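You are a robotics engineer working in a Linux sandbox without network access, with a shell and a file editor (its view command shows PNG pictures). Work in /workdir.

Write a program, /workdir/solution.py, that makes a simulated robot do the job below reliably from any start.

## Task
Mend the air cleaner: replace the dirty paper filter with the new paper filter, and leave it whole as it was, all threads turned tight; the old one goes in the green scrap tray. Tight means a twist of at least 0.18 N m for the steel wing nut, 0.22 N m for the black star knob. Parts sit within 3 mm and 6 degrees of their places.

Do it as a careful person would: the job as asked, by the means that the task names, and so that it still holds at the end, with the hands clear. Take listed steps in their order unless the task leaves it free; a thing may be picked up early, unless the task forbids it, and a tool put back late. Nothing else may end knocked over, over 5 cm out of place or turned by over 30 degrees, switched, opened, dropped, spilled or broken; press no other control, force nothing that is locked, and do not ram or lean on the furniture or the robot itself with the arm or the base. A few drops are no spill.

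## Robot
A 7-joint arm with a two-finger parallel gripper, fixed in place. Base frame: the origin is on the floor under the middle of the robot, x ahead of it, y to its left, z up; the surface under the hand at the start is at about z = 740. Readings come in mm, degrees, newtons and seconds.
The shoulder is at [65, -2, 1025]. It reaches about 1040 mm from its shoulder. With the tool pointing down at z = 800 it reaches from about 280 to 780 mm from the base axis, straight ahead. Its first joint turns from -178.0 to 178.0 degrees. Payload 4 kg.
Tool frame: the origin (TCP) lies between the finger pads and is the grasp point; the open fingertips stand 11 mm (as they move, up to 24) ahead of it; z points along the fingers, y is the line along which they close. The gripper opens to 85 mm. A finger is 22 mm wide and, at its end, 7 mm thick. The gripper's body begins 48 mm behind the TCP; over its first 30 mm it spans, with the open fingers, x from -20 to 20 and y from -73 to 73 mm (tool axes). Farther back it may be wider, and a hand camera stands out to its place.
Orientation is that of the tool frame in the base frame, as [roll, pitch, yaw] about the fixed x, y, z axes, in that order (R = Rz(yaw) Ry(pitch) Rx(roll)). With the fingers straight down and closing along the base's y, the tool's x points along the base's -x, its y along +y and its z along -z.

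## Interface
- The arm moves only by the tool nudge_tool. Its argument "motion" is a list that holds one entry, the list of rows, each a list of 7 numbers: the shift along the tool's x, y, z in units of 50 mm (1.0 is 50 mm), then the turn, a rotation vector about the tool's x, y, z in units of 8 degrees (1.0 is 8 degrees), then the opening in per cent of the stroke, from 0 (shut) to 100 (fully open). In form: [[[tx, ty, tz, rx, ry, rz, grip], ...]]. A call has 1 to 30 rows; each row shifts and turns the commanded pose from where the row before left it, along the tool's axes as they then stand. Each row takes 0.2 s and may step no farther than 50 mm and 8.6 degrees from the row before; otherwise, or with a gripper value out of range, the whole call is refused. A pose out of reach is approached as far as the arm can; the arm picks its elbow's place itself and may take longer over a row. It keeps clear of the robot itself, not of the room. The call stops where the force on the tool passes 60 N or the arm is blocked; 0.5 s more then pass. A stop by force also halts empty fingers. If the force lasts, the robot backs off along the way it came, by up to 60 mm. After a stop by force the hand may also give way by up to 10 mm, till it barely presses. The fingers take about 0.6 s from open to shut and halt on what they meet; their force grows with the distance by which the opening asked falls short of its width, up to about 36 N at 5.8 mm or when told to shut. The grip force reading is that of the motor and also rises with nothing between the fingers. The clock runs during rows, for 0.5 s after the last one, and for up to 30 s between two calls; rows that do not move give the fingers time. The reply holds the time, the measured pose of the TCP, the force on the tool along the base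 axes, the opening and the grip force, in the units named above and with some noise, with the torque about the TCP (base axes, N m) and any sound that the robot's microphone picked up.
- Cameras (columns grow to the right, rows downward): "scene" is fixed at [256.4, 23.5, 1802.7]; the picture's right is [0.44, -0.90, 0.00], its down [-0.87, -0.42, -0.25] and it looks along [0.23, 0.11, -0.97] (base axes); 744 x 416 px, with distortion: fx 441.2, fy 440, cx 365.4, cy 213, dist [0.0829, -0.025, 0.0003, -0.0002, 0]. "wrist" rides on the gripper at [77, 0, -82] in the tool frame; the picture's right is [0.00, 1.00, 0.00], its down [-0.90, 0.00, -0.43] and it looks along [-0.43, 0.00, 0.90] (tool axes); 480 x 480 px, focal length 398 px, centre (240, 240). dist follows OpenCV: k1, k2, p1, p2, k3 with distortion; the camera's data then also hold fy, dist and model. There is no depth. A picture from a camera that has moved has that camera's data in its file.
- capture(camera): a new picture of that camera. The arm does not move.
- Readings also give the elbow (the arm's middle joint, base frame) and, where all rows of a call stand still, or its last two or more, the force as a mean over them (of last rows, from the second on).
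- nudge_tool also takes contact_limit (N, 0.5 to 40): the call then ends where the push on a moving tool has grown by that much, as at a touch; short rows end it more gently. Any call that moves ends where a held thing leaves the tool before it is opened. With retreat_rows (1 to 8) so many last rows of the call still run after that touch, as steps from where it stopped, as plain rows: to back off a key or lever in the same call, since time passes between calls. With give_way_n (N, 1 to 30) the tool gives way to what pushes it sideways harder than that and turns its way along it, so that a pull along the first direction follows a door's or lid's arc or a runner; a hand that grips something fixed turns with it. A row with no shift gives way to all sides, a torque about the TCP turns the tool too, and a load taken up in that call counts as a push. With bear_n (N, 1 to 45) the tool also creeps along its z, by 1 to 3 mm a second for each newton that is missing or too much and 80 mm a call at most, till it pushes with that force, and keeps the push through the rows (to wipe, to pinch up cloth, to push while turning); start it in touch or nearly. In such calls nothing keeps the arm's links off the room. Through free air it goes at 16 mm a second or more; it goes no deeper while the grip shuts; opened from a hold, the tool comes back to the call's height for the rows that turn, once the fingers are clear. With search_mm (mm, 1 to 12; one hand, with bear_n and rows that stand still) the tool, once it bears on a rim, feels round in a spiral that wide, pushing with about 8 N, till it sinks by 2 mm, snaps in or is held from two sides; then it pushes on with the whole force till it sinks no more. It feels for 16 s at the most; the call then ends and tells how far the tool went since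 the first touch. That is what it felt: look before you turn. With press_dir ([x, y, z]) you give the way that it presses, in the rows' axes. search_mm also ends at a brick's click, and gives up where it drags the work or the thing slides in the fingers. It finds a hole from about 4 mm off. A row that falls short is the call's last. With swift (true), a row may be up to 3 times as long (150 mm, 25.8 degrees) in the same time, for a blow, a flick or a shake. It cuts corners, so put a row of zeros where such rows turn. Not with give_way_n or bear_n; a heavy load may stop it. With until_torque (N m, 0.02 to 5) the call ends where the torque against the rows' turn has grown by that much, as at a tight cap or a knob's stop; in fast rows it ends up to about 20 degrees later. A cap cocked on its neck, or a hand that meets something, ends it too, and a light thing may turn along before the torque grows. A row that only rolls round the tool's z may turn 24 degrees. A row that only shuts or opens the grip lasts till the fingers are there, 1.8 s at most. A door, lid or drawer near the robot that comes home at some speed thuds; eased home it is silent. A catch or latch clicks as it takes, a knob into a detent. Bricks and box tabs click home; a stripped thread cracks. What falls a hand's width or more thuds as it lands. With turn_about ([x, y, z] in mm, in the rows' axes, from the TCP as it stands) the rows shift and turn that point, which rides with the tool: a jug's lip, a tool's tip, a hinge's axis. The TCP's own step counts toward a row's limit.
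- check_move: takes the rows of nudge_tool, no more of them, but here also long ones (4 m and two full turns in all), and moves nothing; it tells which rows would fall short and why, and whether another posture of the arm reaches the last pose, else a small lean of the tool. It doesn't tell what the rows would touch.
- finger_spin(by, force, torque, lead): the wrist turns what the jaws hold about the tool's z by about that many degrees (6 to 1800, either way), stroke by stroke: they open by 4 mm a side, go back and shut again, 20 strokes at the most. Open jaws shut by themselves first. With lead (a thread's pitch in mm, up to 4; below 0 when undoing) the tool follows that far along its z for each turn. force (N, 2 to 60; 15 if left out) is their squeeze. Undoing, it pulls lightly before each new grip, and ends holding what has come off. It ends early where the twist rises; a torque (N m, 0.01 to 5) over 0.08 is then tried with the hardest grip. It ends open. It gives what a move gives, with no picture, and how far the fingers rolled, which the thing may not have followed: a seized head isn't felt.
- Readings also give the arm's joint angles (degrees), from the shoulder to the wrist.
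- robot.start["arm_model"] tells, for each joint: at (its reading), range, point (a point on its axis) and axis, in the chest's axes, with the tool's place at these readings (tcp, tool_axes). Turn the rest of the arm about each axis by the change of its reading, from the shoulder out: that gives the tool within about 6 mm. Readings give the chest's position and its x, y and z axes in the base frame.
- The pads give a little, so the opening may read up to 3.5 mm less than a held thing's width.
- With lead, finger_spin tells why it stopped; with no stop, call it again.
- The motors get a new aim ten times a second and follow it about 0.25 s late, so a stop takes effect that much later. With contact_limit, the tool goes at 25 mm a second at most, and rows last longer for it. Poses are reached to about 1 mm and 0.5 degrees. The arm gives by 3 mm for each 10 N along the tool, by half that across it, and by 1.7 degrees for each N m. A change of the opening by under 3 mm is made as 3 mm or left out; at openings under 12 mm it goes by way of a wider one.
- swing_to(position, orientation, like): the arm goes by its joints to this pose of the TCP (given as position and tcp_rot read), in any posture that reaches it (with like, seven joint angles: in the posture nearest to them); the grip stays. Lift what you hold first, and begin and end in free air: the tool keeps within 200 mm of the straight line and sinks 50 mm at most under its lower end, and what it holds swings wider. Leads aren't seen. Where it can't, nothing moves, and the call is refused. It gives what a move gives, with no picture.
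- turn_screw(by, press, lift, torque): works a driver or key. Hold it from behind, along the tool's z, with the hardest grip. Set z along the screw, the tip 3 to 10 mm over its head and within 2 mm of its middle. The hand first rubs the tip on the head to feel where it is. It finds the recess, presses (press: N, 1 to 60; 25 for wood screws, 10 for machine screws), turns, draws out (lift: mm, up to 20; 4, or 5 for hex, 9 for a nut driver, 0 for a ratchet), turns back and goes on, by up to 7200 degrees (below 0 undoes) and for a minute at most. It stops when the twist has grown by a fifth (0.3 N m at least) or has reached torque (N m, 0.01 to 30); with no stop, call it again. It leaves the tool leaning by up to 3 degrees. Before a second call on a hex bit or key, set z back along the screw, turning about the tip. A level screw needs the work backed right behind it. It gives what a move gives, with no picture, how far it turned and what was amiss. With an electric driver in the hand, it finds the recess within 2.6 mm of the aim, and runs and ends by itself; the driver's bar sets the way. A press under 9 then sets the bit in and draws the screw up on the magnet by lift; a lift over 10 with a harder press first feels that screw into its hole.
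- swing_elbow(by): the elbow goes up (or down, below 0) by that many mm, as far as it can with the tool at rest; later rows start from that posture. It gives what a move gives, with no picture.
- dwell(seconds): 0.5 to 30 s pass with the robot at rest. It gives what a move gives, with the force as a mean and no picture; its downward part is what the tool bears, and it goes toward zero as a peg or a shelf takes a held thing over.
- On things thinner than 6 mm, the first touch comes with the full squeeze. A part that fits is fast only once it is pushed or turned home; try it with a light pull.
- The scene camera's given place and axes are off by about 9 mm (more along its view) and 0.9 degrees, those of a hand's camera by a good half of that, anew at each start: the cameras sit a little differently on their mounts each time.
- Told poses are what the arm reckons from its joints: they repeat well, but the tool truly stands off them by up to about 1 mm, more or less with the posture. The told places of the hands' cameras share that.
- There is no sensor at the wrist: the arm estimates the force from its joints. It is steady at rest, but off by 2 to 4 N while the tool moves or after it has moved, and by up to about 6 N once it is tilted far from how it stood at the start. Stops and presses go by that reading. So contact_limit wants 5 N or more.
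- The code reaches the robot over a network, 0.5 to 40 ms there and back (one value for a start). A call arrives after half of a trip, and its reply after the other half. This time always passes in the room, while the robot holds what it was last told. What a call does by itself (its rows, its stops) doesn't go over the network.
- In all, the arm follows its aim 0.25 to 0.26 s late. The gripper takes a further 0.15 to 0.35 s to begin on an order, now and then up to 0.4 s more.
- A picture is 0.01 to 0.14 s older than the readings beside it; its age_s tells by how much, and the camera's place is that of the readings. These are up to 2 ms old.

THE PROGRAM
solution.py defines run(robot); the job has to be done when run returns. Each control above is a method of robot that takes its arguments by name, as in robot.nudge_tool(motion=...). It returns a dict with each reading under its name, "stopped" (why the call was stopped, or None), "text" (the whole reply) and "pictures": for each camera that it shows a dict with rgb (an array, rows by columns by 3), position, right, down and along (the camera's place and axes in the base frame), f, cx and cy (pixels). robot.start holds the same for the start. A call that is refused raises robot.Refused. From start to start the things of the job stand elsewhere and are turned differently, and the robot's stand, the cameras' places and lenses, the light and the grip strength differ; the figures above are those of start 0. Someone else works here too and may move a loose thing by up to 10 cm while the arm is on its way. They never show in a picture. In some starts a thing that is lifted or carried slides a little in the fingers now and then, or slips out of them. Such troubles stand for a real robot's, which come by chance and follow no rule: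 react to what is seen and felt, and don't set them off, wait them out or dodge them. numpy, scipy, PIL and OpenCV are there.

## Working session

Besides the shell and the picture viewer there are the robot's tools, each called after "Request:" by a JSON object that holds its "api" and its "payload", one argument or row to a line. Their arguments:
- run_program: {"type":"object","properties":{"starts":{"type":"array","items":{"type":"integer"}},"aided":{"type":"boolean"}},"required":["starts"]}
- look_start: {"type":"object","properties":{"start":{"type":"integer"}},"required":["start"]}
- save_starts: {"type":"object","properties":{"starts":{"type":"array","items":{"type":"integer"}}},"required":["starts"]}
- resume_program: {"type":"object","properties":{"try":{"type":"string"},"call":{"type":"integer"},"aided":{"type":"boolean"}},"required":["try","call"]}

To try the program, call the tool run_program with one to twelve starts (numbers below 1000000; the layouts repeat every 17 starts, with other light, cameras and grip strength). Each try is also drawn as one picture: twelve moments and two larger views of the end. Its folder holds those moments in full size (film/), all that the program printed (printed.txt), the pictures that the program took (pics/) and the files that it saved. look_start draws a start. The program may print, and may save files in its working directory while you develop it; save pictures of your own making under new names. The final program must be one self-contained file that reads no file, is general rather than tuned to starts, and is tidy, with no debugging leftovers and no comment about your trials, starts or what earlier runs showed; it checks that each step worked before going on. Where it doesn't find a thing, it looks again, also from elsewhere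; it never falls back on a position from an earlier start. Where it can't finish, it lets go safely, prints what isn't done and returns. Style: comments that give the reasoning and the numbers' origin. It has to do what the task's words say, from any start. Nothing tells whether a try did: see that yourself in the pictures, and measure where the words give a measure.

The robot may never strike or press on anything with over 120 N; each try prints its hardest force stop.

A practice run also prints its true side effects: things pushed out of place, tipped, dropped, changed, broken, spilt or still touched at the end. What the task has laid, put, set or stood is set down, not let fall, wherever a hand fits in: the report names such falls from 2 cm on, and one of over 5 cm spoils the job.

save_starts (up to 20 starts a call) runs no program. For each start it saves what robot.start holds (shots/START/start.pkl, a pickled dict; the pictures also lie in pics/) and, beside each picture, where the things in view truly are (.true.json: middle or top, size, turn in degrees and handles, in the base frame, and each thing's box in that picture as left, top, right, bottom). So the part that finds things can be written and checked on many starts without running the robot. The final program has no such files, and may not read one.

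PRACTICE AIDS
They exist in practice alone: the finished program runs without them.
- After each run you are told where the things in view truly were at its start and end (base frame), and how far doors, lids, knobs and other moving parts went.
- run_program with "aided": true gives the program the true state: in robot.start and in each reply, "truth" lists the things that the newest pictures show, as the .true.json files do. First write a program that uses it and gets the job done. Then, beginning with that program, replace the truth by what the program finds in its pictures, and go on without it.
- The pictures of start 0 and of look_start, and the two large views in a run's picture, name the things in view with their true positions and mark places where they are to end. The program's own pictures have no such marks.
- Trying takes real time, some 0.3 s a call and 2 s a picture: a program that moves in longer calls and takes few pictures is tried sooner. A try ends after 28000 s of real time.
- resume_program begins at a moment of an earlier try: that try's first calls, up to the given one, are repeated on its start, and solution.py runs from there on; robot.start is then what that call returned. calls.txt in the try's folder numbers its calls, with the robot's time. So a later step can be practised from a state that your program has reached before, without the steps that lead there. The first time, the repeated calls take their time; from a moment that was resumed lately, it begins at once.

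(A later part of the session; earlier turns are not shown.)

```bash
cd /workdir && sed -n 1,360p dev/src/e_job.py
```

```text
# ---------------------------------------------------------------- the job

@dataclass
class Grasp:
    """How a part sits in the hand."""
    part: Part
    offset: np.ndarray      # its foot in the tool frame
    level: float            # the hand's pitch at which it is upright
    turn: float             # its yaw against the hand's

    def pose(self, position, yaw, pitch):
        axes = tool_axes(yaw, pitch)
        return Pose(position + axes @ self.offset, yaw + self.turn, (self.level - pitch) * axes[:, 1])

    def hand_for(self, place, yaw, pitch):
        """The TCP position at which the part rests on a place."""
        return place - self.part.shape.support(self.pose(np.zeros(3), yaw, pitch))


class Job:
    # Radius and bearing of the TCP for the overview pictures. The first three cover the space
    # ahead of the robot, the others are for things not found there.
    LOOKOUTS = [polar(*place) for place in ((585, 12), (585, -20), (585, 44), (420, 35), (420, -10),
                                            (700, 25), (700, -5), (560, 72), (560, -50))]
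    DOWNWARD = -25.0            # the pitch at which the camera looks straight down
    PITCHES = (-65, 35)         # beyond these the wrist or the camera gets to the bench first
    NOMINAL_BENCH = 740.0       # from the robot's description; measured by touch later
    # Sideways steps with which a hole is felt for; 0.6 mm is about the play on the stud.
    SPIRAL = [np.zeros(2)] * 2 + [polar(radius, angle) for radius in (0.6, 1.2, 1.9)
                                  for angle in (0, 180, 90, 270, 45, 225, 135, 315)]

    def __init__(self, robot):
        self.robot = robot
        self.arm = Arm(robot)
        self.camera, self.bench = Camera(), Bench(self.NOMINAL_BENCH)
        self.grasp = None
        self.label = 0.0        # the way the cover's label faced at the start
        self.steps = [("find the cleaner, the new filter and the tray", self.prepare, None)]
        self.steps += [(f"take off the {part.name}", self.remove, part) for part in STACK[::-1]]
        self.steps += [("scrap the dirty filter", self.scrap, DIRTY)]
        self.steps += [(f"fit the {part.name}", self.install, part) for part in (NEW, *STACK)]
        self.steps += [("see that the dirty filter is still in the tray", self.scrap, DIRTY)]

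    # ---- getting about

    def travel_height(self, pitch=0.0):
        """The TCP height at which the fingers, or what they hold, pass over the cleaner."""
        hanging = [self.grasp.hand_for(np.zeros(3), 0.0, p)[2] for p in (pitch, self.arm.pitch) if self.grasp]
        return self.bench.height + STUD_TOP + 20 + max([38, *hanging])

    def travel(self, place, yaw, pitch=0.0, bank=0.0, height=0.0):
        """Go up, and then across to a place, at least at the travel height. To or from a steep
        slant, a straight move could turn the wrist over, so the arm swings, with room to sag."""
        arm = self.arm
        steep = bool(max(abs(pitch), abs(arm.pitch)) > 33 or bank or arm.bank)
        safe = self.travel_height(pitch) + 50 * steep
        if arm.position[2] < safe - 1:
            arm.go(arm.raised(safe), stride=25)
            self.check_foam()
        position = np.array([*place[:2], max(safe, self.bench.height + height)])
        position = arm.within_reach(position, tool_axes(yaw, pitch, bank))
        if steep:
            arm.swing(position, yaw, pitch, bank)
        else:
            arm.settle()
            arm.go(position, yaw, pitch, stride=25 if self.grasp else 40)
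        self.check_foam()

    def choose_hand(self, part, opening, options):
        """Of options (cost, position, yaw, pitch and perhaps bank), the one that leaves the hand
        most room for its cost. The hand must be able to come straight down over the part."""
        arm, bench, choices = self.arm, self.bench, []
        obstacles = bench.obstacles(part)
        for cost, position, yaw, *slant in options:
            easy, axes = arm.easy_yaw(position), tool_axes(yaw, *slant)
            yaw = nearest(yaw, 360, easy)
            above = position + (part.shape.height + 20) * way_out(axes)
            if arm.reaches(above, axes) and arm.reaches(position, axes):
                gap = bench.clearance(obstacles, position, axes, opening)
                choices.append((cost + 0.03 * abs(yaw - easy) - min(gap, 20, 10 * gap), position, yaw, *slant))
        if not choices:
            raise Mishap(f"the hand has no place in reach for the {part.name}")
        return min(choices, key=lambda choice: choice[0])[1:]

    # ---- looking

    def look(self, hide_held=True):
        picture = Picture({**self.arm.reading, **self.robot.capture(camera="wrist")}, self.camera)
        if self.grasp and hide_held:
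            picture.hide(self.grasp.part.shape, self.held_pose())
        return picture

    def lookout(self, place):
        """A picture straight down from high above."""
        self.travel(place, self.arm.easy_yaw(place), self.DOWNWARD, height=400)
        return self.look()

    def look_round(self, position):
        """Pictures from four sides, with the hand upright at a position."""
        easy, pictures = self.arm.easy_yaw(position), []
        for side in (135, 45, -45, -135):
            self.arm.go(position, easy + side, 0.0)
            pictures.append(self.look())
        return pictures

    def look_at(self, place, height):
        """Pictures of a place on the bench from four sides. Where the upright hand cannot
        get over it, it points there from four sides that are all toward the robot."""
        easy, pictures = self.arm.easy_yaw(place), []
        if self.arm.reaches(place + height * UP, tool_axes(easy)):
            self.travel(place, easy, height=height)
            return self.look_round(self.arm.position)
        for yaw in easy + np.array([60, 20, -20, -60]):
            self.travel(place[:2] + polar(height * np.tan(np.radians(32)), yaw), yaw, -32.0, height=height)
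            pictures.append(self.look())
        return pictures

    def prepare(self, _):
        self.camera, self.bench = Camera(), Bench(self.NOMINAL_BENCH)
        self.survey()
        self.calibrate()

    def survey(self):
        """Find the cleaner, the new filter and the tray, and map the bare bench."""
        arm, bench = self.arm, self.bench
        arm.grip(85)
        # The arm may start in the mirror posture, from which the first joint would run into its stop.
        start = np.array([*0.8 * self.LOOKOUTS[0], bench.height + 400])
        arm.swing(start, arm.easy_yaw(start), 0.0)
        pictures = [self.lookout(place) for place in self.LOOKOUTS[:3]]
        # Wood fills most of these pictures, so their commonest chroma is the wood's.
        chroma = np.vstack([p.chroma[~p.covered][::23] for p in pictures])
        wood = np.median(chroma, 0)
        for _ in range(10):
            wood = chroma[np.linalg.norm(chroma - wood, axis=1) < 0.1].mean(0)
        self.camera.wood = wood
        bench.stud = self.spot(CLEANER, "air cleaner", pictures)
        for part in (NEW, TRAY):
            bench.loose[part] = self.spot(part.shape, part.name, pictures)
        for picture in pictures:
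            bench.note(picture)

    def spot(self, shape, name, pictures):
        """Find a shape standing on the bench in overview pictures, taking more as needed."""
        def best_in(picture):
            return picture.find(shape, Pose(np.array([*picture.eye[:2], self.bench.height])), 375)

        pose = best(map(best_in, pictures))
        while pose.score < SURE:
            if len(pictures) == len(self.LOOKOUTS):
                raise Mishap(f"the {name} was not found")
            pictures.append(self.lookout(self.LOOKOUTS[len(pictures)]))
            pose = best_in(pictures[-1])
        return pose

    def calibrate(self):
        """Find the stud's axis and the camera's true mount together. Seen from four sides, the
        cleaner seems to wander by the mount's error; a touch on the knob fixes the height."""
        arm, bench, camera = self.arm, self.bench, self.camera
        pictures = self.look_round(bench.on_stud(232))
        seen = [p.find(CLEANER, bench.stud, 25, bench.stud.yaw + np.array([-5, 0, 5]), height=8, sideways=10)
                for p in pictures]
        good = [(p, pose) for p, pose in zip(pictures, seen) if pose.score > 0.4]
        if len(good) < 3:
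            raise Mishap("the cleaner was not seen well enough from close by")
        # Each sighting is the true foot less the mount's shift; the last rows keep that shift small.
        rows = [np.c_[np.eye(3), -p.told_axes] for p, _ in good] + [np.c_[np.zeros((3, 3)), 0.05 * np.eye(3)]]
        feet = [pose.foot for _, pose in good] + [np.zeros(3)]
        solution = np.linalg.lstsq(np.vstack(rows), np.concatenate(feet), rcond=None)[0]
        bench.stud, camera.mount[:3] = Pose(solution[:3], np.median([pose.yaw for _, pose in good])), solution[3:]
        self.adjust(pictures, height=3.0)

        arm.grip(0)
        top = bench.on_stud(KNOB.seat + KNOB.shape.height + fingertip(0))
        arm.go(top + 16 * UP)
        if arm.probe(top - 22 * UP, stride=1.0):
            raise Mishap("the knob was not where it was seen")
        lift = arm.tcp[2] - top[2]
        bench.stud = Pose(bench.stud.foot + lift * UP, bench.stud.yaw)
        camera.mount[:3] += lift * pictures[0].told_axes[2]
        arm.go(arm.at_height(arm.tcp[2] + 10))
        arm.grip(85)

        camera.margin = 2.0
        close = self.look_round(bench.on_stud(KNOB.seat + KNOB.hold + 8))
        knob_yaw = self.adjust(pictures + close, height=0.01)
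        camera.margin, bench.height = 1.0, bench.stud.foot[2]
        for pose in bench.loose.values():
            pose.foot[2] = bench.height
        self.label = label_bearing(close, bench.on_stud(COVER.seat))
        for part in (DIRTY, *STACK):
            bench.stack(part, Pose(bench.on_stud(part.seat), {KNOB: knob_yaw, COVER: self.label}.get(part, 0.0)))

    def adjust(self, pictures, height):
        """Fit the mount and the cleaner's pose to pictures of the closed cleaner. Gives the knob's yaw."""
        bench = self.bench
        knob = best(p.find(KNOB.shape, Pose(bench.on_stud(KNOB.seat)), 6) for p in pictures[-2:])

        def posed(x):
            self.camera.mount, bench.stud = x[:6].copy(), Pose(x[6:9], x[9])
            shapes = [(CLEANER, bench.stud), (KNOB.shape, Pose(bench.on_stud(KNOB.seat), x[10]))]
            return [(picture, *shape) for picture in pictures for shape in shapes]

        start = [*self.camera.mount, *bench.stud.foot, bench.stud.yaw, knob.yaw]
        x = fit(posed, start, [3, 3, 3, 1, 1, 1, 5, 5, height, 3, 3], reaches=(5, 4, 3, 2, 1.5))
        if np.median([picture.score(shape, pose) for picture, shape, pose in posed(x)]) < SURE:
            raise Mishap("the camera could not be calibrated on the cleaner")
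        return x[10]

    def locate(self, part):
        """Bring a loose part's pose up to date. It may have been pushed by 10 cm, and if it is
        not in view, it is looked for from higher up and from either side."""
        known, picture = self.bench.loose[part], self.look()
        pose = picture.find(part.shape, known, 8)
        if pose.score < SURE + 0.1:
            pose = best([pose, picture.find(part.shape, known, 125)])
        for shift in ((-60, 0), (-60, 110), (-60, -110)):
            if pose.score < SURE:
                pose = self.lookout(known.foot[:2] + shift).find(part.shape, known, 125)
        if pose.score < SURE:
            raise Mishap(f"the {part.name} was not found where it stood")
        self.bench.stand(part, pose)
        return pose

    def sight(self, part):
        """Hover over the stud and fit a part there. Gives the height of its foot."""
        arm, bench = self.arm, self.bench
        known = bench.stacked[part]
        place = bench.on_stud(max(known.foot[2] - bench.height + part.hold + 35, STUD_TOP + 30))
        if apart(arm.position, place) > 15:
            self.travel(place, arm.easy_yaw(place))
        arm.go(arm.at_height(place[2]), stride=25)
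        arm.go(place, pitch=0.0)
        for turn in (0, 70, -70):
            if turn:
                arm.roll(arm.easy_yaw(place) + turn)
            pose = self.look().find(part.shape, known, 2, sideways=0.5, height=1.0)
            if pose.score > SURE and apart(pose.foot, place) < 3:
                bench.stack(part, pose)
                return pose.foot[2] - bench.height
        raise Mishap(f"the {part.name} was not seen on the stud")

    # ---- holding things

    def held_pose(self):
        return self.grasp.pose(self.arm.tcp, self.arm.yaw, self.arm.pitch)

    def close_on(self, part, pose, width=None):
        """Shut the fingers on a part. False if they miss it or a width that is given."""
        arm = self.arm
        arm.grip(FOAM_NIP if part.soft else 0)
        if not part.soft and (arm.width < 5 or width and abs(arm.width - width) > 3):
            arm.grip(part.opening)
            return False
        # The jaws centre the part along their closing line.
        offset, axes = arm.tool.T @ (pose.foot - arm.tcp) * [1, 0, 1], arm.axes.T @ pose.axes
        level = bearing((-axes[2, 2], -axes[0, 2]))
        self.grasp = Grasp(part, offset, level, bearing(tool_axes(0.0, level) @ axes[:, 0]))
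        arm.held = None if part.soft else arm.width
        return True

    def check_foam(self):
        """The fingers cannot tell whether they still hold the nipped foam, but the camera can."""
        if self.grasp and self.grasp.part.soft:
            if self.look(hide_held=False).coloured(FOAM.shape, self.held_pose())[0] < 0.35:
                self.grasp = None
                raise Mishap("it slipped from the fingers")

    def let_go(self, opening=0.0):
        """Gives the pose in which the part was left."""
        pose = self.held_pose()
        self.arm.grip(max(opening, self.grasp.part.opening))
        self.grasp = None
        return pose

    def grip_point(self, part, pose, axes):
        """The TCP position from which the middle of the pads takes a part at the usual place
        along its axis; drawn back as far as the palm and the fingertips need."""
        tip = fingertip(part.width)
        position = pose.to_base(((FOAM_DEEP_HOLD if part.soft else part.hold) - tip + 8) * UP) - (tip - 8) * axes[:, 2]
        cloud = pose.to_base(part.shape.cloud)
        lowest = position[2] - abs(axes[2]) @ [11, part.opening / 2 + 7, tip]
        return position - axes[:, 2] * max(0, ((position - cloud) @ axes[:, 2]).max() - 44,
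                                           (lowest - cloud[:, 2].min() - 2) / axes[2, 2])

    def pick(self, part):
        """Take a part that stands loose. It is looked at from far, from near and between the
        fingers, and the approach begins again whenever it has moved."""
        arm, bench = self.arm, self.bench
        period = part.shape.period
        arm.grip(part.opening)
        for _ in range(6):
            pose = bench.loose[part]
            position, yaw, pitch = self.choose_hand(part, part.opening, [
                (max(-0.4 * pitch, pitch), self.grip_point(part, pose, tool_axes(yaw, pitch)), yaw, pitch)
                for yaw in pose.yaw + part.across + np.arange(0, 360, period or 15) for pitch in range(-32, 25, 8)])
            self.travel(position, yaw, pitch)
            for room in (45, 32):
                before, pose = pose, self.locate(part)
                if apart(before.foot, pose.foot) > 10 or apart(arm.position, pose.foot) > 25:
                    break
                yaw = nearest(pose.yaw + part.across, period, yaw) if period else yaw
                position = self.grip_point(part, pose, tool_axes(yaw, pitch))
                arm.go([*position[:2], arm.position[2]], yaw)
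                arm.sink(arm.at_height(pose.foot[2] + part.shape.height + room))
            else:
                if arm.probe(position, stride=3.0):
                    pose = self.look().find(part.shape, pose, 5, [pose.yaw])
                    there = pose.score > SURE and apart(self.grip_point(part, pose, arm.axes), arm.tcp) < 2.5
                    if there and self.close_on(part, pose, part.width):
                        del bench.loose[part]
                        return
        raise Mishap(f"the {part.name} could not be picked up")

    def set_down(self, place, yaw, pitch):
        """Lower the held part till it is felt to stand, let go, and see where it stands."""
        arm, part = self.arm, self.grasp.part
        position = self.grasp.hand_for(place, yaw, pitch)
        self.travel(position, yaw, pitch)
        arm.sink(position + 20 * UP)
        # The foam gives before a touch is felt, so it goes by its height alone.
        arm.probe(position - (0.5 if part.soft else 4.0) * UP, stride=1.0)
        arm.relax()
        pose = self.let_go(85 if abs(pitch) > 1 else 0)
        self.bench.loose[part] = Pose(np.array([*part.shape.support(pose)[:2], place[2]]), pose.yaw)
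        arm.go(arm.at_height(place[2] + part.shape.height + 45), stride=15)
        self.locate(part)

    def park(self):
        """Stand the held part on a free patch of the bench."""
        arm, bench, grasp = self.arm, self.bench, self.grasp
        part, pitch = grasp.part, float(np.clip(grasp.level, *self.PITCHES))
        for _ in range(5):
            position, yaw, _ = self.choose_hand(part, part.opening, [
                (0.1 * cost, grasp.hand_for(spot, yaw, pitch), yaw, pitch)
                for spot, cost in bench.free_spots(part, arm.shoulder)
                for yaw in arm.easy_yaw(spot) + np.arange(-120, 121, 30)])
            spot = position - grasp.hand_for(np.zeros(3), yaw, pitch)
            # Something may have been put there. From 50 mm short of it, the camera sees past the held part.
            self.travel(spot[:2] + polar(50, yaw), yaw, pitch)
            if bench.still_free(self.look(), spot, part.shape.radius + 30):
                return self.set_down(spot, yaw, pitch)
        raise GiveUp(f"there is no free place for the {part.name}")

    def see_held(self):
        """Where the held part's foot shows in the tool frame; it may have slid by some millimetres.
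        If it is not made out, it is taken to sit as it was gripped."""
        picture, known = self.look(hide_held=False), self.held_pose()
        fits = [picture.refine(self.grasp.part.shape, Pose(known.foot - slid * UP, known.yaw), height=2.0, sideways=2.0)
                for slid in (0, -3, 3, 6, 9, 12)]
        seen = fits[0] if fits[0].score > best(fits).score - 0.05 else best(fits)
        return picture.tool.T @ ((seen if seen.score > SURE else known).foot - picture.tcp)

    # ---- work at the stud

    def grip_on_stud(self, part, yaw=None):
        arm, bench = self.arm, self.bench
        arm.grip(part.opening)
```

```bash
cd /workdir && sed -n 360,700p dev/src/e_job.py
```

```text
        arm.grip(part.opening)
        height = self.sight(part)
        height = part.seat if abs(height - part.seat) < 2.5 else height
        pose = Pose(bench.on_stud(height), bench.stacked[part].yaw)
        if part.lead:
            yaw = nearest(pose.yaw, part.shape.period, arm.easy_yaw(pose.foot) - 45)
        arm.go(pose.foot + (part.shape.height + 32) * UP, yaw)
        arm.sink(pose.foot + part.hold * UP, stride=3.0)
        if part.lead:
            return self.regrip(part, pose, yaw, firm=True)
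        seen = self.look().refine(part.shape, pose, sideways=1.0)
        if not self.close_on(part, seen if seen.score > SURE else pose, part.width):
            raise Mishap(f"the {part.name} could not be gripped")

    def slide(self, height):
        """Move the held part along the stud till its foot is at a height. Where its hole catches
        on the stud's tip or collar, back off and try a little to the side."""
        arm, bench = self.arm, self.bench
        for shift in self.SPIRAL:
            target = self.grasp.hand_for(bench.on_stud(height) + [*shift, 0], arm.yaw, arm.pitch)
            target[2] = max(target[2], bench.height + LOWEST_HAND)
            arm.move([*target[:2], arm.position[2]])
            if arm.feel(target) or abs(target[2] - arm.tcp[2]) < 3.5:
                return
            arm.move(arm.position + 3.5 * np.sign(arm.tcp[2] - target[2]) * UP)
        raise Mishap(f"the {self.grasp.part.name} is stuck on the stud")

    def take_off(self, part):
        """End with the part in the hand, clear of the stack."""
        if part in self.bench.loose:
            return self.pick(part)
        self.grip_on_stud(part)
        if part.lead:
            self.unscrew(part)
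        del self.bench.stacked[part]
        self.slide(part.entry + 6)

    def bring(self, part):
        """Fetch a part and hold it just above where it enters the stack."""
        arm, bench = self.arm, self.bench
        self.pick(part)
        if abs(self.grasp.level) > 1 and (part.lead or part is COVER):
            self.park()     # these have to be turned, which takes an upright hand
            self.pick(part)
        grasp, easy = self.grasp, arm.easy_yaw(bench.stud.foot)
        yaw = easy + 155 if part.lead else easy
        if part is COVER:
            yaw = easy + np.clip(nearest(self.label - grasp.turn - easy, 360, 0), -150, 150)
        gripped = None if part.soft else self.see_held()
        self.travel(grasp.hand_for(bench.stud.foot, yaw, grasp.level), yaw, grasp.level)
        if not part.soft:
            # The camera tells the distance along its view less well: 0.6 mm in x for each in z.
            shift = self.see_held() - gripped
            if abs(shift[0] + 0.6 * shift[2]) > 1.0:
                grasp.offset = grasp.offset + shift * [1, 0, 1]
        arm.sink(grasp.hand_for(bench.on_stud(part.entry + 12), yaw, grasp.level))

    def square_cover(self):
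        """Turn the seated cover till its label faces the way it did. The reading is good to a degree."""
        arm, bench = self.arm, self.bench
        for _ in range(4):
            label = label_bearing(self.look_round(bench.on_stud(KNOB.seat + KNOB.hold + 8)), bench.on_stud(COVER.seat))
            error = nearest(label - self.label, 360, 0)
            if abs(error) < 2.1:
                return
            self.grip_on_stud(COVER, arm.easy_yaw(bench.stud.foot) + error / 2)
            arm.roll(arm.yaw - error, sweep=4)
            self.let_go()
            self.sight(COVER)
        raise Mishap("the cover does not stay turned as it was")

    # ---- threads

    def regrip(self, part, pose, start, firm):
        """With the fingers open round a nut or knob, turn them to a yaw near `start` that suits
        it, and shut them."""
        arm, bench = self.arm, self.bench
        across = 0 if firm else part.across
        for _ in range(3):
            bench.stack(part, pose)
            arm.roll(nearest(pose.yaw + across, part.shape.period, start))
            seen = self.look().find(part.shape, bench.stacked[part], 1, pose.yaw + np.arange(-30, 31, 6),
                                    sideways=0.15, height=1.0)
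            if seen.score > SURE - 0.1:
                bench.stack(part, seen)
            pose = bench.stacked[part]
            yaw, position = nearest(pose.yaw + across, part.shape.period, arm.yaw), pose.foot + part.hold * UP
            if abs(yaw - arm.yaw) > 3 or np.linalg.norm(position - arm.position) > 0.6:
                arm.move(position, yaw)
            if self.close_on(part, pose, part.firm if firm else part.width):
                return
        raise Mishap(f"the {part.name} could not be gripped")

    def is_caught(self):
        """Pull on the gripped nut or knob by 2.5 mm, about 8 N. If the thread holds it,
        the arm gives instead of rising."""
        arm = self.arm
        low, before = arm.position, arm.tcp[2]
        arm.move(low + 2.5 * UP, stride=1.25)
        caught = arm.tcp[2] - before < 1.4
        arm.move(low)
        return caught

    def unscrew(self, part):
        """From the firm grip: break it loose, then undo it stroke by stroke in the carrying grip."""
        arm, easy = self.arm, self.arm.easy_yaw(self.bench.stud.foot)
        arm.roll(arm.yaw + 90, sweep=5)
        for _ in range(24):
            self.regrip(part, self.let_go(), easy - part.stroke / 2, firm=False)
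            arm.roll(min(arm.yaw + part.stroke, easy + 160))
            arm.move(arm.position + part.lead * part.stroke / 360 * UP)
            if not self.is_caught():
                return
        raise Mishap(f"the {part.name} did not come off")

    def screw_on(self, part):
        """With the part held on its thread: turn it under a light push till it takes, then till
        it is tight. Gives the pose in which it was left."""
        arm, easy = self.arm, self.arm.easy_yaw(self.bench.stud.foot)
        start = easy + 155 - part.shape.period / 2
        for _ in range(4):
            arm.move(arm.at_height(arm.tcp[2] - 1.2))
            arm.roll(easy - 155, sweep=8, until_torque=0.5)
            arm.move(arm.at_height(arm.tcp[2]))
            if self.is_caught():
                break
            self.regrip(part, self.let_go(), start, firm=False)
        else:
            raise Mishap(f"the {part.name} did not take its thread")
        pose = self.let_go()
        for _ in range(24):
            self.regrip(part, pose, start, firm=True)
            felt_tight, wound = self.tighten(easy - 140), arm.true_yaw
            pose = self.let_go()
            # The arm gives by 1.7 degrees per N m, so springing back by 0.55 proves over 0.3 N m.
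            if felt_tight and wound - arm.true_yaw > 0.55:
                return pose
        raise Mishap(f"the {part.name} did not get tight")

    def tighten(self, end):
        """One stroke to the yaw `end`; True if it got tight on the way. The torque reading is
        noisy (0.12 N m), so a stop is followed up in small steps, and about twice the
        required twist is asked for. Past the seat, the twist grows by 0.02 N m a degree."""
        arm = self.arm
        for _ in range(10):
            if arm.yaw < end + 3 or arm.roll(end, sweep=6, until_torque=0.3):
                break
            twists = []
            while arm.yaw > end - 18 and len(twists) < 20 and (len(twists) < 5 or np.mean(twists[-3:]) > 0.12):
                arm.roll(arm.yaw - 3)
                twists.append(arm.reading["wrist_torque"][2])
                if len(twists) > 1 and np.mean(twists[-2:]) > 0.42:
                    return True
        return False

    # ---- the steps

    def remove(self, part):
        if part in self.bench.stacked or apart(self.bench.loose[part].foot, self.bench.stud.foot) < 110:
            self.take_off(part)
            self.park()

    def scrap(self, part):
        arm, bench = self.arm, self.bench
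        for _ in range(3):
            if part in bench.loose:
                self.travel(bench.loose[TRAY].foot, arm.easy_yaw(bench.loose[TRAY].foot))
                self.locate(TRAY)
                self.locate(part)
                if bench.in_tray(part):
                    return
            self.take_off(part)
            # From 150 mm short of the tray, the camera sees all of it past the held filter.
            place = bench.loose[TRAY].foot
            self.lookout(place[:2] + polar(150, arm.easy_yaw(place)))
            place = self.locate(TRAY).foot + TRAY_FLOOR * UP
            self.set_down(place, arm.easy_yaw(place), self.grasp.level)
        raise Mishap(f"the {part.name} is not in the tray")

    def install(self, part):
        arm, bench = self.arm, self.bench
        if part in bench.loose:
            self.bring(part)
        else:
            self.grip_on_stud(part)
        height = self.held_pose().foot[2] - bench.height
        self.slide(min(height, part.thread or part.seat) - 1.5)
        if part.lead:
            left = self.screw_on(part)
        else:
            arm.relax()
            left = self.let_go()
        bench.stack(part, Pose(bench.on_stud(part.seat), left.yaw))
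        if abs(self.sight(part) - part.seat) > 2.5:
            raise Mishap(f"the {part.name} is not on its seat")
        if part is COVER:
            self.square_cover()

    # ---- putting mishaps right

    def unload(self):
        """Empty the hand and raise it. What it may still hold, in whatever way, is carried
        to a free patch if it comes along, and lowered by feel before it is let go."""
        arm, bench = self.arm, self.bench
        arm.grip(arm.opening)       # after a slip, the fingers are still on their way
        if self.grasp and arm.width > 5:
            part = self.grasp.part
            spots = bench.free_spots(part, arm.shoulder)
            if spots and arm.probe(arm.raised(bench.height + STUD_TOP + 45 + part.shape.height), stride=2.0):
                arm.probe(arm.within_reach(np.array([*spots[0][0][:2], arm.position[2]]), arm.axes), stride=5.0)
            arm.probe(arm.at_height(bench.height + max(part.hold / 2, 26)), stride=2.0)
            arm.relax()
        arm.grip(85 if self.grasp else arm.opening)
        self.grasp = None
        if arm.bank:
            arm.probe(arm.position + 60 * way_out(arm.axes), stride=4.0)
        arm.probe(arm.raised(bench.height + 255), stride=4.0)
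        arm.grip(85)

    def suspects(self, shape, trail):
        """Places where a lost part may be, likeliest first; `trail` is where the hand has been."""
        bench = self.bench

        def nearest_first(places):
            return sorted(places, key=lambda place: min(apart(place, been) for been in trail))

        if apart(trail[0], bench.stud.foot) < 50:
            yield bench.stud.foot
        for place in [0.9 * been for been in trail] + self.LOOKOUTS[:5]:
            yield from nearest_first(bench.strays(self.lookout(place), shape))[:3]
        # A part beside the cleaner or in the tray makes no patch of its own on the wood.
        hidden = [bench.stud.foot + [*polar(68, angle), 0] for angle in range(0, 360, 60)]
        hidden += [bench.loose[TRAY].to_base(np.array([*polar(32, angle), 0])) for angle in range(45, 360, 90)]
        yield from nearest_first([bench.stud.foot, *hidden, *(np.array([*been[:2], bench.height]) for been in trail)])

    def hunt(self, part, trail):
        """Search for a part in any attitude, looking at each suspect place from four sides.
        With so much freedom chance fits score higher, so only a clear one ends the search early."""
        bench, shape = self.bench, part.shape
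        searched, found = [], Pose(trail[0])
        for place in self.suspects(shape, trail):
            if any(apart(place, done) < 20 for done in searched):
                continue
            searched.append(place)
            if apart(place, bench.stud.foot) < 1:
                # Hung on the stud, it may be at any height, but cannot lean far.
                offsets = np.vstack([grid(15, 3) + z * UP for z in np.arange(part.seat - 6, STUD_TOP + 5, 3)])
                most = 35
            else:
                offsets = grid(36, 3) + bench.floor(place + grid(36, 3))[:, None] * UP
                most = 90 if part.soft else 180     # the foam's two ends are alike
            pose = triangulate(self.look_at(place, 215 + 0.3 * shape.height), shape, place, offsets, most)
            others = [known for other, known in bench.loose.items() if other is not TRAY]
            if all(apart(shape.support(pose), known.foot) > 15 for known in others):
                found = best([found, pose])
            if found.score > SURE + 0.1:
                break
        if found.score < SURE:
            raise GiveUp(f"the {part.name} is lost")
        return found

    def right(self, part, pose):
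        """Take a part that leans or lies, with the jaws square to its lean, and stand it up
        as far as the hand's pitch allows. One that is upside down takes two such turns.
        A round one that lies may be taken with the hand banked about it, for a longer reach."""
        arm, bench, shape = self.arm, self.bench, part.shape
        opening = part.opening if pose.lean < 120 else 85
        yaws = bearing(pose.axes[:, 2]) + np.arange(0, 360, 180 if 8 < pose.lean < 172 else 30)
        banks = (0, -20, 20, -35, 35) if abs(pose.lean - 90) < 15 and not shape.period else (0,)
        options = []
        for yaw, pitch, bank in product(yaws, range(self.PITCHES[0], self.PITCHES[1] + 1, 5), banks):
            level = pitch + bearing((pose.axes[2, 2], pose.axes[:2, 2] @ polar(1, yaw)))
            left = abs(level - np.clip(level, *self.PITCHES))
            cost = 0.8 * left + 0.25 * abs(level) + 0.1 * abs(pitch) + 0.5 * abs(bank)
            options.append((cost, self.grip_point(part, pose, tool_axes(yaw, pitch, bank)), yaw, pitch, bank))
        position, yaw, pitch, bank = self.choose_hand(part, opening, options)
        back = way_out(tool_axes(yaw, pitch, bank))
        arm.grip(opening)
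        self.travel(position + 200 * back, yaw, pitch, bank, height=200 + 0.6 * shape.height)
        arm.sink(position + (shape.height + 20) * back)
        arm.probe(position, stride=2.5)
        if not self.close_on(part, pose):
            raise Mishap(f"the {part.name} could not be gripped where it lies")
        grasp, support = self.grasp, shape.support(pose)
        if apart(support, bench.stud.foot) < 0.6 * shape.radius:
            # Hung on the stud, it has to be straightened and centred before it can be drawn off.
            height = pose.foot[2] - bench.height + shape.radius * np.sin(np.radians(pose.lean))
            arm.probe(grasp.hand_for(bench.on_stud(height), yaw, grasp.level), stride=1.0, pitch=grasp.level)
            self.slide(max(height, part.entry) + 6)
        self.park()

    def recover(self, part):
        """Find a part again, and end with it upright on the stud or the bench."""
        bench, trail = self.bench, [self.arm.tcp]
        self.unload()
        if part is None:
            return
        trail.append(self.arm.tcp)
        for known in (bench.loose, bench.stacked):
            if part in known:
                trail.append(known.pop(part).foot)
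        pose = self.hunt(part, [place for i, place in enumerate(trail) if all(apart(place, p) > 40 for p in trail[:i])])
        height = pose.foot[2] - bench.height
        if pose.lean < 5 and apart(pose.foot, bench.stud.foot) < 3:
            bench.stack(part, pose)
        elif pose.lean < 8 and height < 10:
            bench.stand(part, Pose(pose.foot - (height if height < 2.5 else 0) * UP, pose.yaw))
        else:
            self.right(part, pose)

    def mend(self):
        """Work through the steps; each is begun again after a mishap, up to eight times."""
        while self.steps:
            name, step, part = self.steps[0]
            for attempt in range(8):
                try:
                    if attempt:
                        self.recover(part)
                    step(part)
                    break
                except Mishap as mishap:
                    print(f"To {name} went wrong: {mishap}.")
            else:
                raise GiveUp("it went wrong too often")
            del self.steps[0]
        self.lookout(self.LOOKOUTS[0])


def run(robot):
    job = Job(robot)
    try:
        job.mend()
        print("The air cleaner is mended.")
    except (GiveUp, Mishap, robot.Refused) as reason:
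        with suppress(Mishap):
            job.unload()
        print(f"Stopped: {reason}. Not done: {'; '.join(name for name, _, _ in job.steps) or 'raise the hand'}.")
```

Request:
{"api": "run_program", "payload": {
  "starts": [18,30,36,37,33,38,39,40,41,42,43,44],
  "aided": true
}}

```text
start 18: the program ran to its end; ended at 1280 s after 728 calls; force stops 0; side effects: none; picture: runs/024_start18/film.png
truly, at the start (base frame, mm): new paper filter middle [771.0, 94.0, 768.0], turned -157.0 degrees; red filter cover middle [650.0, 110.0, 842.0], turned -90.0 degrees; black star knob middle [650.0, 110.0, 904.0], turned -90.0 degrees; scrap top [606.0, -51.0, 744.0], turned -91.0 degrees
truly, at the end (base frame, mm): red filter cover middle [651.0, 110.0, 842.0], turned -90.0 degrees; black star knob middle [650.0, 110.0, 904.0], turned 33.0 degrees; dirty paper filter middle [607.0, -50.0, 772.0], turned -107.0 degrees; green scrap tray middle [607.0, -51.0, 757.0], turned -91.0 degrees
5] Tz -0.14 w 45.5 0.1 j7 16  n20 
  > locate scrap tray t=1277
    #127 find TRAY [608.0, -50.1, 739.4] yaw 91.2 dtool [-0.14, 0.34, -0.0] dyaw 0.0 S 1.00 T [607.0, -51.0] z740.0 y-91.0 t0
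  > locate dirty filter t=1277
    #128 find DIRTY [607.4, -49.4, 743.4] yaw 344.2 dtool [-0.17, 0.29, 0.0] dyaw 0.0 S 0.94 T [607.0, -50.0] z744.0 y-107.0 t0
. [572.9, 120.3, 1138.8] y-166.6 p-25 e [0.7, -1.3, -0.6] -0.2 F [-0.1, -1.3, 0.5] Tz 0.09 w 45.5 0.0 j7 8  n7 
The air cleaner is mended.
                                                                                                                                                                                                                                                                                                                                                                                                                                                                                                                                                                                                                                                                                                                                                                                                                                                                                                                                                                                                                                                                                                                                                                                                                                                                                                                                                                                                                                                                                                                                                                                                                                                                                                                                                                                                                                                                                                                                                                                                                                                                                
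END 1280.0

start 30: the program ran to its end; ended at 1308 s after 754 calls; force stops 0; side effects: none; picture: runs/024_start30/film.png
truly, at the start (base frame, mm): new paper filter middle [475.0, 248.0, 768.0], turned 72.0 degrees; red filter cover middle [550.0, 110.0, 842.0], turned -90.0 degrees; black star knob middle [550.0, 110.0, 904.0], turned -90.0 degrees; scrap top [555.0, -81.0, 744.0], turned -80.0 degrees
truly, at the end (base frame, mm): red filter cover middle [550.0, 111.0, 842.0], turned -89.0 degrees; black star knob middle [550.0, 110.0, 904.0], turned 36.0 degrees; dirty paper filter middle [558.0, -79.0, 772.0], turned -112.0 degrees; green scrap tray middle [555.0, -81.0, 757.0], turned -80.0 degrees
] Tz 0.14 w 45.6 0.1 j7 -1  n5 
  > locate scrap tray t=1306
    #132 find TRAY [555.8, -80.7, 739.5] yaw 100.2 dtool [0.67, 0.25, -0.0] dyaw 0.0 S 1.00 T [555.0, -81.0] z740.0 y-80.0 t0
  > locate dirty filter t=1306
    #133 find DIRTY [557.4, -79.0, 743.5] yaw 338.3 dtool [0.36, -0.12, -0.0] dyaw -0.0 S 0.91 T [558.0, -79.0] z744.0 y-112.0 t0
. [571.7, 122.0, 1139.1] y-166.6 p-25 e [-0.5, 0.4, -0.4] -0.1 F [1.0, -0.9, -2.6] Tz 0.14 w 45.6 0.0 j7 -3  n7 
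The air cleaner is mended.
                                                                                                                                                                                                                                                                                                                                                                                                                                                                                                                                                                                                                                                                                                                                                                                                                                                                                                                                                                                                                                                                                                                                                                                                                                                                                                                                                                                                                                                                                                                                                                                                                                                                                                                                                                                                                                                                                                                                                                                                                                                                                
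END 1308.4

start 36: the program ran to its end; ended at 1246 s after 674 calls; force stops 0; side effects: none; picture: runs/024_start36/film.png
truly, at the start (base frame, mm): new paper filter middle [624.0, 307.0, 768.0], turned -17.0 degrees; red filter cover middle [700.0, 210.0, 842.0], turned -90.0 degrees; black star knob middle [700.0, 210.0, 904.0], turned -90.0 degrees; scrap top [686.0, -22.0, 744.0], turned -101.0 degrees
truly, at the end (base frame, mm): red filter cover middle [701.0, 211.0, 842.0], turned -90.0 degrees; black star knob middle [700.0, 210.0, 904.0], turned 8.0 degrees; dirty paper filter middle [688.0, -21.0, 772.0], turned -109.0 degrees; green scrap tray middle [686.0, -22.0, 757.0], turned -101.0 degrees
3] Tz 0.05 w 45.6 0.0 j7 -3  n7 
  > locate scrap tray t=1243
    #121 find TRAY [688.3, -21.3, 740.0] yaw 79.0 dtool [1.69, 0.62, -0.0] dyaw -0.0 S 1.00 T [686.0, -22.0] z740.0 y-101.0 t0
  > locate dirty filter t=1243
    #122 find DIRTY [689.0, -20.2, 744.0] yaw 340.0 dtool [0.16, -0.04, 0.0] dyaw 0.0 S 0.95 T [688.0, -21.0] z744.0 y-109.0 t0
. [573.4, 121.3, 1139.4] y-166.6 p-25 e [1.1, -0.3, -0.6] 0.1 F [-1.9, 1.4, -0.2] Tz -0.12 w 45.6 0.0 j7 -4  n7 
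The air cleaner is mended.
                                                                                                                                                                                                                                                                                                                                                                                                                                                                                                                                                                                                                                                                                                                                                                                                                                                                                                                                                                                                                                                                                                                                                                                                                                                                                                                                                                                                                                                                                                                                                                                                                                                                                                                                                                                                                                                                                                                                                                                                                                                                                
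END 1246.1

start 37: the program ran to its end; ended at 1282 s after 766 calls; force stops 0; side effects: none; picture: runs/024_start37/film.png
truly, at the start (base frame, mm): new paper filter middle [540.0, 297.0, 768.0], turned -77.0 degrees; red filter cover middle [550.0, 160.0, 842.0], turned -90.0 degrees; black star knob middle [550.0, 160.0, 904.0], turned -90.0 degrees; scrap top [521.0, -166.0, 744.0], turned -63.0 degrees
truly, at the end (base frame, mm): red filter cover middle [551.0, 161.0, 842.0], turned -90.0 degrees; black star knob middle [550.0, 160.0, 904.0], turned 41.0 degrees; dirty paper filter middle [522.0, -167.0, 772.0], turned -127.0 degrees; scrap top [521.0, -166.0, 744.0], turned -63.0 degrees; air cleaner leaflet middle [827.0, 129.0, 873.0], turned -74.0 degrees
Y [521.2, -164.5, 740.1] yaw 121.5 dtool [0.28, -0.26, -0.0] dyaw 0.0 S 1.00 T [521.0, -166.0] z740.0 y-63.0 t0
  > locate dirty filter t=1276
    #124 find DIRTY [522.1, -165.2, 744.1] yaw 322.1 dtool [0.12, -0.46, 0.0] dyaw 0.0 S 0.96 T [522.0, -167.0] z744.0 y-127.0 t0
swung [-19.0, 28.4, 1.4, 84.9, -0.7, 66.6, 0.9] 1278.8 [0.1, -0.5, 0.4] None
. [572.3, 121.6, 1140.0] y-166.6 p-25 e [0.0, -0.0, -0.1] -0.2 F [0.7, 1.3, 0.1] Tz 0.25 w 45.6 0.0 j7 -3  n9 
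The air cleaner is mended.
                                                                                                                                                                                                                                                                                                                                                                                                                                                                                                                                                                                                                                                                                                                                                                                                                                                                                                                                                                                                                                                                                                                                                                                                                                                                                                                                                                                                                                                                                                                                                                                                                                                                                                                                                                                                                                                                                                                                                                                                                                                                                
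END 1281.8

start 33: the program ran to its end; ended at 1216 s after 685 calls; force stops 0; side effects: none; picture: runs/024_start33/film.png
truly, at the start (base frame, mm): new paper filter middle [535.0, 309.0, 768.0], turned 57.0 degrees; red filter cover middle [650.0, 110.0, 842.0], turned -90.0 degrees; black star knob middle [650.0, 110.0, 904.0], turned -90.0 degrees; scrap top [687.0, -207.0, 744.0], turned -110.0 degrees
truly, at the end (base frame, mm): red filter cover middle [650.0, 110.0, 842.0], turned -90.0 degrees; black star knob middle [650.0, 110.0, 904.0], turned -3.0 degrees; dirty paper filter middle [689.0, -208.0, 772.0], turned -120.0 degrees
] Tz -0.29 w 46.1 0.2 j7 -2  n8 
  > locate scrap tray t=1213
    #124 find TRAY [688.1, -208.3, 739.7] yaw 70.5 dtool [0.33, -0.2, -0.0] dyaw 0.0 S 1.00 T [687.0, -207.0] z740.0 y-110.0 t0
  > locate dirty filter t=1213
    #125 find DIRTY [688.4, -209.8, 743.7] yaw 331.1 dtool [0.29, -0.13, -0.0] dyaw 0.0 S 0.91 T [689.0, -208.0] z744.0 y-120.0 t0
. [572.2, 121.7, 1140.0] y-166.6 p-25 e [0.0, 0.1, 0.3] 0.1 F [0.8, 0.5, 0.0] Tz -0.1 w 46.1 0.1 j7 -5  n10 
The air cleaner is mended.
                                                                                                                                                                                                                                                                                                                                                                                                                                                                                                                                                                                                                                                                                                                                                                                                                                                                                                                                                                                                                                                                                                                                                                                                                                                                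                                                                                                                                                                                                                                                                                                                                                                                                                                                                                                                                                                                                                                                                                                                                                                                                                
END 1215.7

start 38: the program ran to its end; ended at 1266 s after 694 calls; force stops 0; side effects: none; picture: runs/024_start38/film.png
truly, at the start (base frame, mm): new paper filter middle [603.0, 317.0, 768.0], turned -6.0 degrees; red filter cover middle [700.0, 160.0, 842.0], turned -90.0 degrees; black star knob middle [700.0, 160.0, 904.0], turned -90.0 degrees; scrap top [592.0, 6.0, 744.0], turned -116.0 degrees; green scrap tray middle [592.0, 6.0, 757.0], turned -116.0 degrees
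truly, at the end (base frame, mm): red filter cover middle [701.0, 160.0, 842.0], turned -89.0 degrees; black star knob middle [700.0, 160.0, 904.0], turned 41.0 degrees; dirty paper filter middle [592.0, 7.0, 772.0], turned -103.0 degrees; scrap top [592.0, 6.0, 744.0], turned -116.0 degrees; green scrap tray middle [592.0, 6.0, 757.0], turned -116.0 degrees
0.3, -0.7] Tz 0.06 w 45.6 0.1 j7 -2  n5 
  > locate scrap tray t=1264
    #123 find TRAY [593.8, 5.8, 740.3] yaw 64.8 dtool [0.0, -0.0, -0.0] dyaw 0.0 S 1.00 T [592.0, 6.0] z740.0 y-116.0 t0
  > locate dirty filter t=1264
    #124 find DIRTY [591.9, 6.7, 744.3] yaw 346.8 dtool [-0.01, -0.03, 0.0] dyaw -0.0 S 0.92 T [592.0, 7.0] z744.0 y-103.0 t0
. [572.4, 121.6, 1139.6] y-166.6 p-25 e [0.2, -0.1, -0.7] -0.3 F [-1.9, 0.3, -0.4] Tz 0.05 w 45.6 0.1 j7 -3  n6 
The air cleaner is mended.
                                                                                                                                                                                                                                                                                                                                                                                                                                                                                                                                                                                                                                                                                                                                                                                                                                                                                                                                                                                                                                                                                                                                                                                                                                                                                                                                                                                                                                                                                                                                                                                                             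                                                                                                                                                                                                                                                                                                                                                                                                                                                                   
END 1266.5

start 39: the program ran to its end; ended at 1210 s after 673 calls; force stops 0; side effects: none; picture: runs/024_start39/film.png
truly, at the start (base frame, mm): new paper filter middle [660.0, 112.0, 768.0], turned -125.0 degrees; red filter cover middle [550.0, 60.0, 842.0], turned -90.0 degrees; black star knob middle [550.0, 60.0, 904.0], turned -90.0 degrees; scrap top [610.0, -195.0, 744.0], turned -97.0 degrees
truly, at the end (base frame, mm): red filter cover middle [550.0, 60.0, 842.0], turned -90.0 degrees; black star knob middle [550.0, 60.0, 904.0], turned 27.0 degrees; dirty paper filter middle [611.0, -195.0, 772.0], turned -117.0 degrees; air cleaner leaflet middle [885.0, 115.0, 873.0], turned -102.0 degrees
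01 w 45.6 0.1 j7 -1  n7 
  > locate scrap tray t=1207
    #123 find TRAY [610.5, -194.6, 739.9] yaw 84.0 dtool [-0.19, -0.44, -0.0] dyaw -0.0 S 1.00 T [610.0, -195.0] z740.0 y-97.0 t0
  > locate dirty filter t=1207
    #124 find DIRTY [610.5, -194.8, 743.9] yaw 333.5 dtool [-0.32, -0.59, 0.0] dyaw 0.0 S 0.94 T [611.0, -195.0] z744.0 y-117.0 t0
. [571.3, 121.5, 1139.3] y-166.6 p-25 e [-0.9, -0.2, -0.6] -0.1 F [1.5, -0.3, -1.1] Tz 0.05 w 45.6 0.0 j7 -3  n10 
The air cleaner is mended.
                                                                                                                                                                                                                                                                                                                                                                                                                                                                                                                                                                                                                                                                                                                                                                                                                                                                                                                                                                                                                                                                                                                                                                                                                                                                                                                                                                                                                                                                                                                                                                                                                                                                                                                                                                                                                                                                                                                                                                                        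                                                                                        
END 1209.9

start 40: the program ran to its end; ended at 1231 s after 699 calls; force stops 0; side effects: none; picture: runs/024_start40/film.png
truly, at the start (base frame, mm): new paper filter middle [682.0, 404.0, 768.0], turned -65.0 degrees; red filter cover middle [600.0, 210.0, 842.0], turned -90.0 degrees; black star knob middle [600.0, 210.0, 904.0], turned -90.0 degrees; scrap top [509.0, 1.0, 744.0], turned -78.0 degrees
truly, at the end (base frame, mm): red filter cover middle [600.0, 210.0, 842.0], turned -90.0 degrees; black star knob middle [600.0, 210.0, 904.0], turned 38.0 degrees; dirty paper filter middle [510.0, 3.0, 772.0], turned -107.0 degrees; scrap top [509.0, 1.0, 744.0], turned -78.0 degrees; green scrap tray middle [509.0, 1.0, 757.0], turned -78.0 degrees
.5, 3.2, 0.8] Tz 0.02 w 45.5 0.1 j7 -2  n6 
  > locate scrap tray t=1229
    #123 find TRAY [509.2, 1.6, 739.7] yaw 101.3 dtool [0.02, -0.13, -0.0] dyaw -0.0 S 1.00 T [509.0, 1.0] z740.0 y-78.0 t0
  > locate dirty filter t=1229
    #124 find DIRTY [510.3, 2.8, 743.7] yaw 339.2 dtool [0.05, -0.14, 0.0] dyaw 0.0 S 0.93 T [510.0, 3.0] z744.0 y-107.0 t0
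. [572.5, 122.5, 1140.3] y-166.6 p-25 e [0.2, 0.9, 0.6] 0.1 F [0.4, 1.2, 1.8] Tz -0.14 w 45.5 0.0 j7 -2  n6 
The air cleaner is mended.
                                                                                                                                                                                                                                                                                                                                                                                                                                                                                                                                                                                                                                                                                                                                                                                                                                                                                                                                                                                                                                                                                                                                                                                                                                                                                                                                                                                                                                                                                                                                                                                                                                                                                                                                                                                                                                                                                                                                                                                                                                                                                
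END 1230.7

start 41: the program ran to its end; ended at 1244 s after 682 calls; force stops 0; side effects: none; picture: runs/024_start41/film.png
truly, at the start (base frame, mm): new paper filter middle [377.0, 141.0, 768.0], turned 67.0 degrees; red filter cover middle [550.0, 110.0, 842.0], turned -90.0 degrees; black star knob middle [550.0, 110.0, 904.0], turned -90.0 degrees; scrap top [460.0, -127.0, 744.0], turned -116.0 degrees
truly, at the end (base frame, mm): red filter cover middle [550.0, 110.0, 842.0], turned -88.0 degrees; black star knob middle [550.0, 110.0, 904.0], turned 32.0 degrees; dirty paper filter middle [456.0, -126.0, 772.0], turned -122.0 degrees; scrap top [460.0, -127.0, 744.0], turned -116.0 degrees; air cleaner leaflet middle [826.0, 48.0, 873.0], turned -73.0 degrees
 Tz -0.13 w 45.6 0.1 j7 1  n7 
  > locate scrap tray t=1242
    #124 find TRAY [459.9, -126.0, 739.2] yaw 64.1 dtool [-1.47, -0.06, -0.0] dyaw -0.0 S 0.89 T [460.0, -127.0] z740.0 y-116.0 t0
  > locate dirty filter t=1242
    #125 find DIRTY [456.4, -125.7, 743.2] yaw 329.6 dtool [0.22, -0.13, 0.0] dyaw 0.0 S 0.93 T [456.0, -126.0] z744.0 y-122.0 t0
. [572.5, 122.1, 1139.5] y-166.6 p-25 e [0.3, 0.5, 0.3] 0.1 F [1.0, 0.3, 0.1] Tz -0.07 w 45.6 0.0 j7 -2  n9 
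The air cleaner is mended.
                                                                                                                                                                                                                                                                                                                                                                                                                                                                                                                                                                                                                                                                                                                                                                                                                                                                                                                                                                                                                                                                                                                                                                                                                                                                                                                                                                                                                                                                                                                                                                                                                                                                                                                                                                                                                                                                                                                                                                                                                                                                                
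END 1244.4

start 42: the program ran to its end; ended at 1216 s after 686 calls; force stops 0; side effects: none; picture: runs/024_start42/film.png
truly, at the start (base frame, mm): new paper filter middle [419.0, 166.0, 768.0], turned 119.0 degrees; red filter cover middle [550.0, 110.0, 842.0], turned -90.0 degrees; black star knob middle [550.0, 110.0, 904.0], turned -90.0 degrees; scrap top [476.0, -75.0, 744.0], turned -57.0 degrees; green scrap tray middle [476.0, -75.0, 757.0], turned -57.0 degrees; air cleaner leaflet middle [854.0, 84.0, 873.0], turned -71.0 degrees
truly, at the end (base frame, mm): red filter cover middle [550.0, 110.0, 842.0], turned -90.0 degrees; black star knob middle [550.0, 110.0, 904.0], turned 34.0 degrees; dirty paper filter middle [477.0, -75.0, 772.0], turned -113.0 degrees; air cleaner leaflet middle [854.0, 84.0, 873.0], turned -71.0 degrees; green scrap tray middle [476.0, -75.0, 757.0], turned -57.0 degrees
] Tz -0.1 w 45.6 0.2 j7 0  n5 
  > locate scrap tray t=1214
    #121 find TRAY [477.3, -74.4, 739.8] yaw 124.0 dtool [-0.37, -0.42, -0.0] dyaw -0.1 S 1.00 T [476.0, -75.0] z740.0 y-57.0 t0
  > locate dirty filter t=1214
    #122 find DIRTY [477.0, -75.3, 743.8] yaw 337.1 dtool [-0.04, 0.47, -0.0] dyaw -0.0 S 0.94 T [477.0, -75.0] z744.0 y-113.0 t0
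. [572.7, 121.9, 1140.0] y-166.7 p-25 e [0.5, 0.3, 0.2] 0.0 F [-2.1, -0.6, -0.1] Tz 0.06 w 45.6 0.2 j7 -2  n8 
The air cleaner is mended.
                                                                                                                                                                                                                                                                                                                                                                                                                                                                                                                                                                                                                                                                                                                                                                                                                                                                                                                                                                                                                                                                                                                                                                                                                                                                                                                                                                                                                                                                                                                                                                                                                                                                                                                                                                                                                                                                                                                                                                                                                                                                                
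END 1215.8

start 43: the program ran to its end; ended at 1243 s after 683 calls; force stops 0; side effects: none; picture: runs/024_start43/film.png
truly, at the start (base frame, mm): new paper filter middle [494.0, 152.0, 768.0], turned 42.0 degrees; red filter cover middle [600.0, 110.0, 842.0], turned -90.0 degrees; black star knob middle [600.0, 110.0, 904.0], turned -90.0 degrees; scrap top [573.0, -100.0, 744.0], turned -126.0 degrees; green scrap tray middle [573.0, -100.0, 757.0], turned -126.0 degrees; yellow fuse middle [569.0, -407.0, 762.0], turned -90.0 degrees
truly, at the end (base frame, mm): red filter cover middle [600.0, 110.0, 842.0], turned -90.0 degrees; black star knob middle [600.0, 110.0, 904.0], turned 37.0 degrees; dirty paper filter middle [572.0, -97.0, 772.0], turned -113.0 degrees; scrap top [573.0, -100.0, 744.0], turned -126.0 degrees; air cleaner leaflet middle [867.0, 201.0, 873.0], turned -111.0 degrees; green scrap tray middle [573.0, -100.0, 757.0], turned -126.0 degrees
z -0.07 w 45.6 0.0 j7 -0  n6 
  > locate scrap tray t=1241
    #121 find TRAY [573.9, -99.6, 739.6] yaw 53.9 dtool [-0.09, 0.38, -0.0] dyaw -0.0 S 1.00 T [573.0, -100.0] z740.0 y-126.0 t0
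  > locate dirty filter t=1241
    #122 find DIRTY [571.7, -97.1, 743.6] yaw 337.8 dtool [-0.41, 0.17, -0.0] dyaw -0.0 S 0.87 T [572.0, -97.0] z744.0 y-113.0 t0
. [571.7, 122.2, 1139.3] y-166.7 p-25 e [-0.5, 0.6, -0.3] -0.1 F [0.2, 3.3, 1.4] Tz -0.34 w 45.6 0.2 j7 -3  n8 
The air cleaner is mended.
                                                                                                                                                                                                                                                                                                                                                                                                                                                                                                                                                                                                                                                                                                                                                                                                                                                                                                                                                                                                                                                                                                                                                                                                                                                                                                                                                                                                                                                                                                                                                                                                                                                                                                                                                                                                                                                                                                                                                                                                                                                                                
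END 1242.9

start 44: the program ran to its end; ended at 1237 s after 677 calls; force stops 0; side effects: none; picture: runs/024_start44/film.png
truly, at the start (base frame, mm): new paper filter middle [793.0, 211.0, 768.0], turned 3.0 degrees; red filter cover middle [650.0, 210.0, 842.0], turned -90.0 degrees; black star knob middle [650.0, 210.0, 904.0], turned -90.0 degrees; scrap top [723.0, 41.0, 744.0], turned -96.0 degrees; yellow fuse middle [619.0, -307.0, 762.0], turned -90.0 degrees; yellow fuse middle [619.0, -349.0, 762.0], turned -90.0 degrees
truly, at the end (base frame, mm): red filter cover middle [651.0, 210.0, 842.0], turned -89.0 degrees; black star knob middle [650.0, 210.0, 904.0], turned 26.0 degrees; dirty paper filter middle [725.0, 43.0, 772.0], turned -105.0 degrees; scrap top [723.0, 41.0, 744.0], turned -96.0 degrees; green scrap tray middle [723.0, 41.0, 757.0], turned -96.0 degrees
.2, 1.1] Tz -0.03 w 45.5 0.1 j7 -1  n5 
  > locate scrap tray t=1235
    #121 find TRAY [724.5, 41.5, 739.8] yaw 83.5 dtool [0.19, 0.68, -0.0] dyaw -0.1 S 1.00 T [723.0, 41.0] z740.0 y-96.0 t0
  > locate dirty filter t=1235
    #122 find DIRTY [725.4, 42.6, 743.8] yaw 344.1 dtool [0.37, 0.11, -0.0] dyaw -0.0 S 0.88 T [725.0, 43.0] z744.0 y-105.0 t0
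. [572.1, 122.5, 1140.1] y-166.6 p-25 e [-0.1, 0.9, 0.3] 0.1 F [-1.7, 0.5, 1.0] Tz 0.07 w 45.5 0.2 j7 -2  n7 
The air cleaner is mended.
                                                                                                                                                                                                                                                                                                                                                                                                                                                                                                                                                                                                                                                                                                                                                                                                                                                                                                                                                                                                                                                                                                                                                                                                                                                                                                                                                                                                                                                                                                                                                                                                                                                                                                                                                                                                                                                                                                                                                                                                                                                                                
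END 1237.4
```

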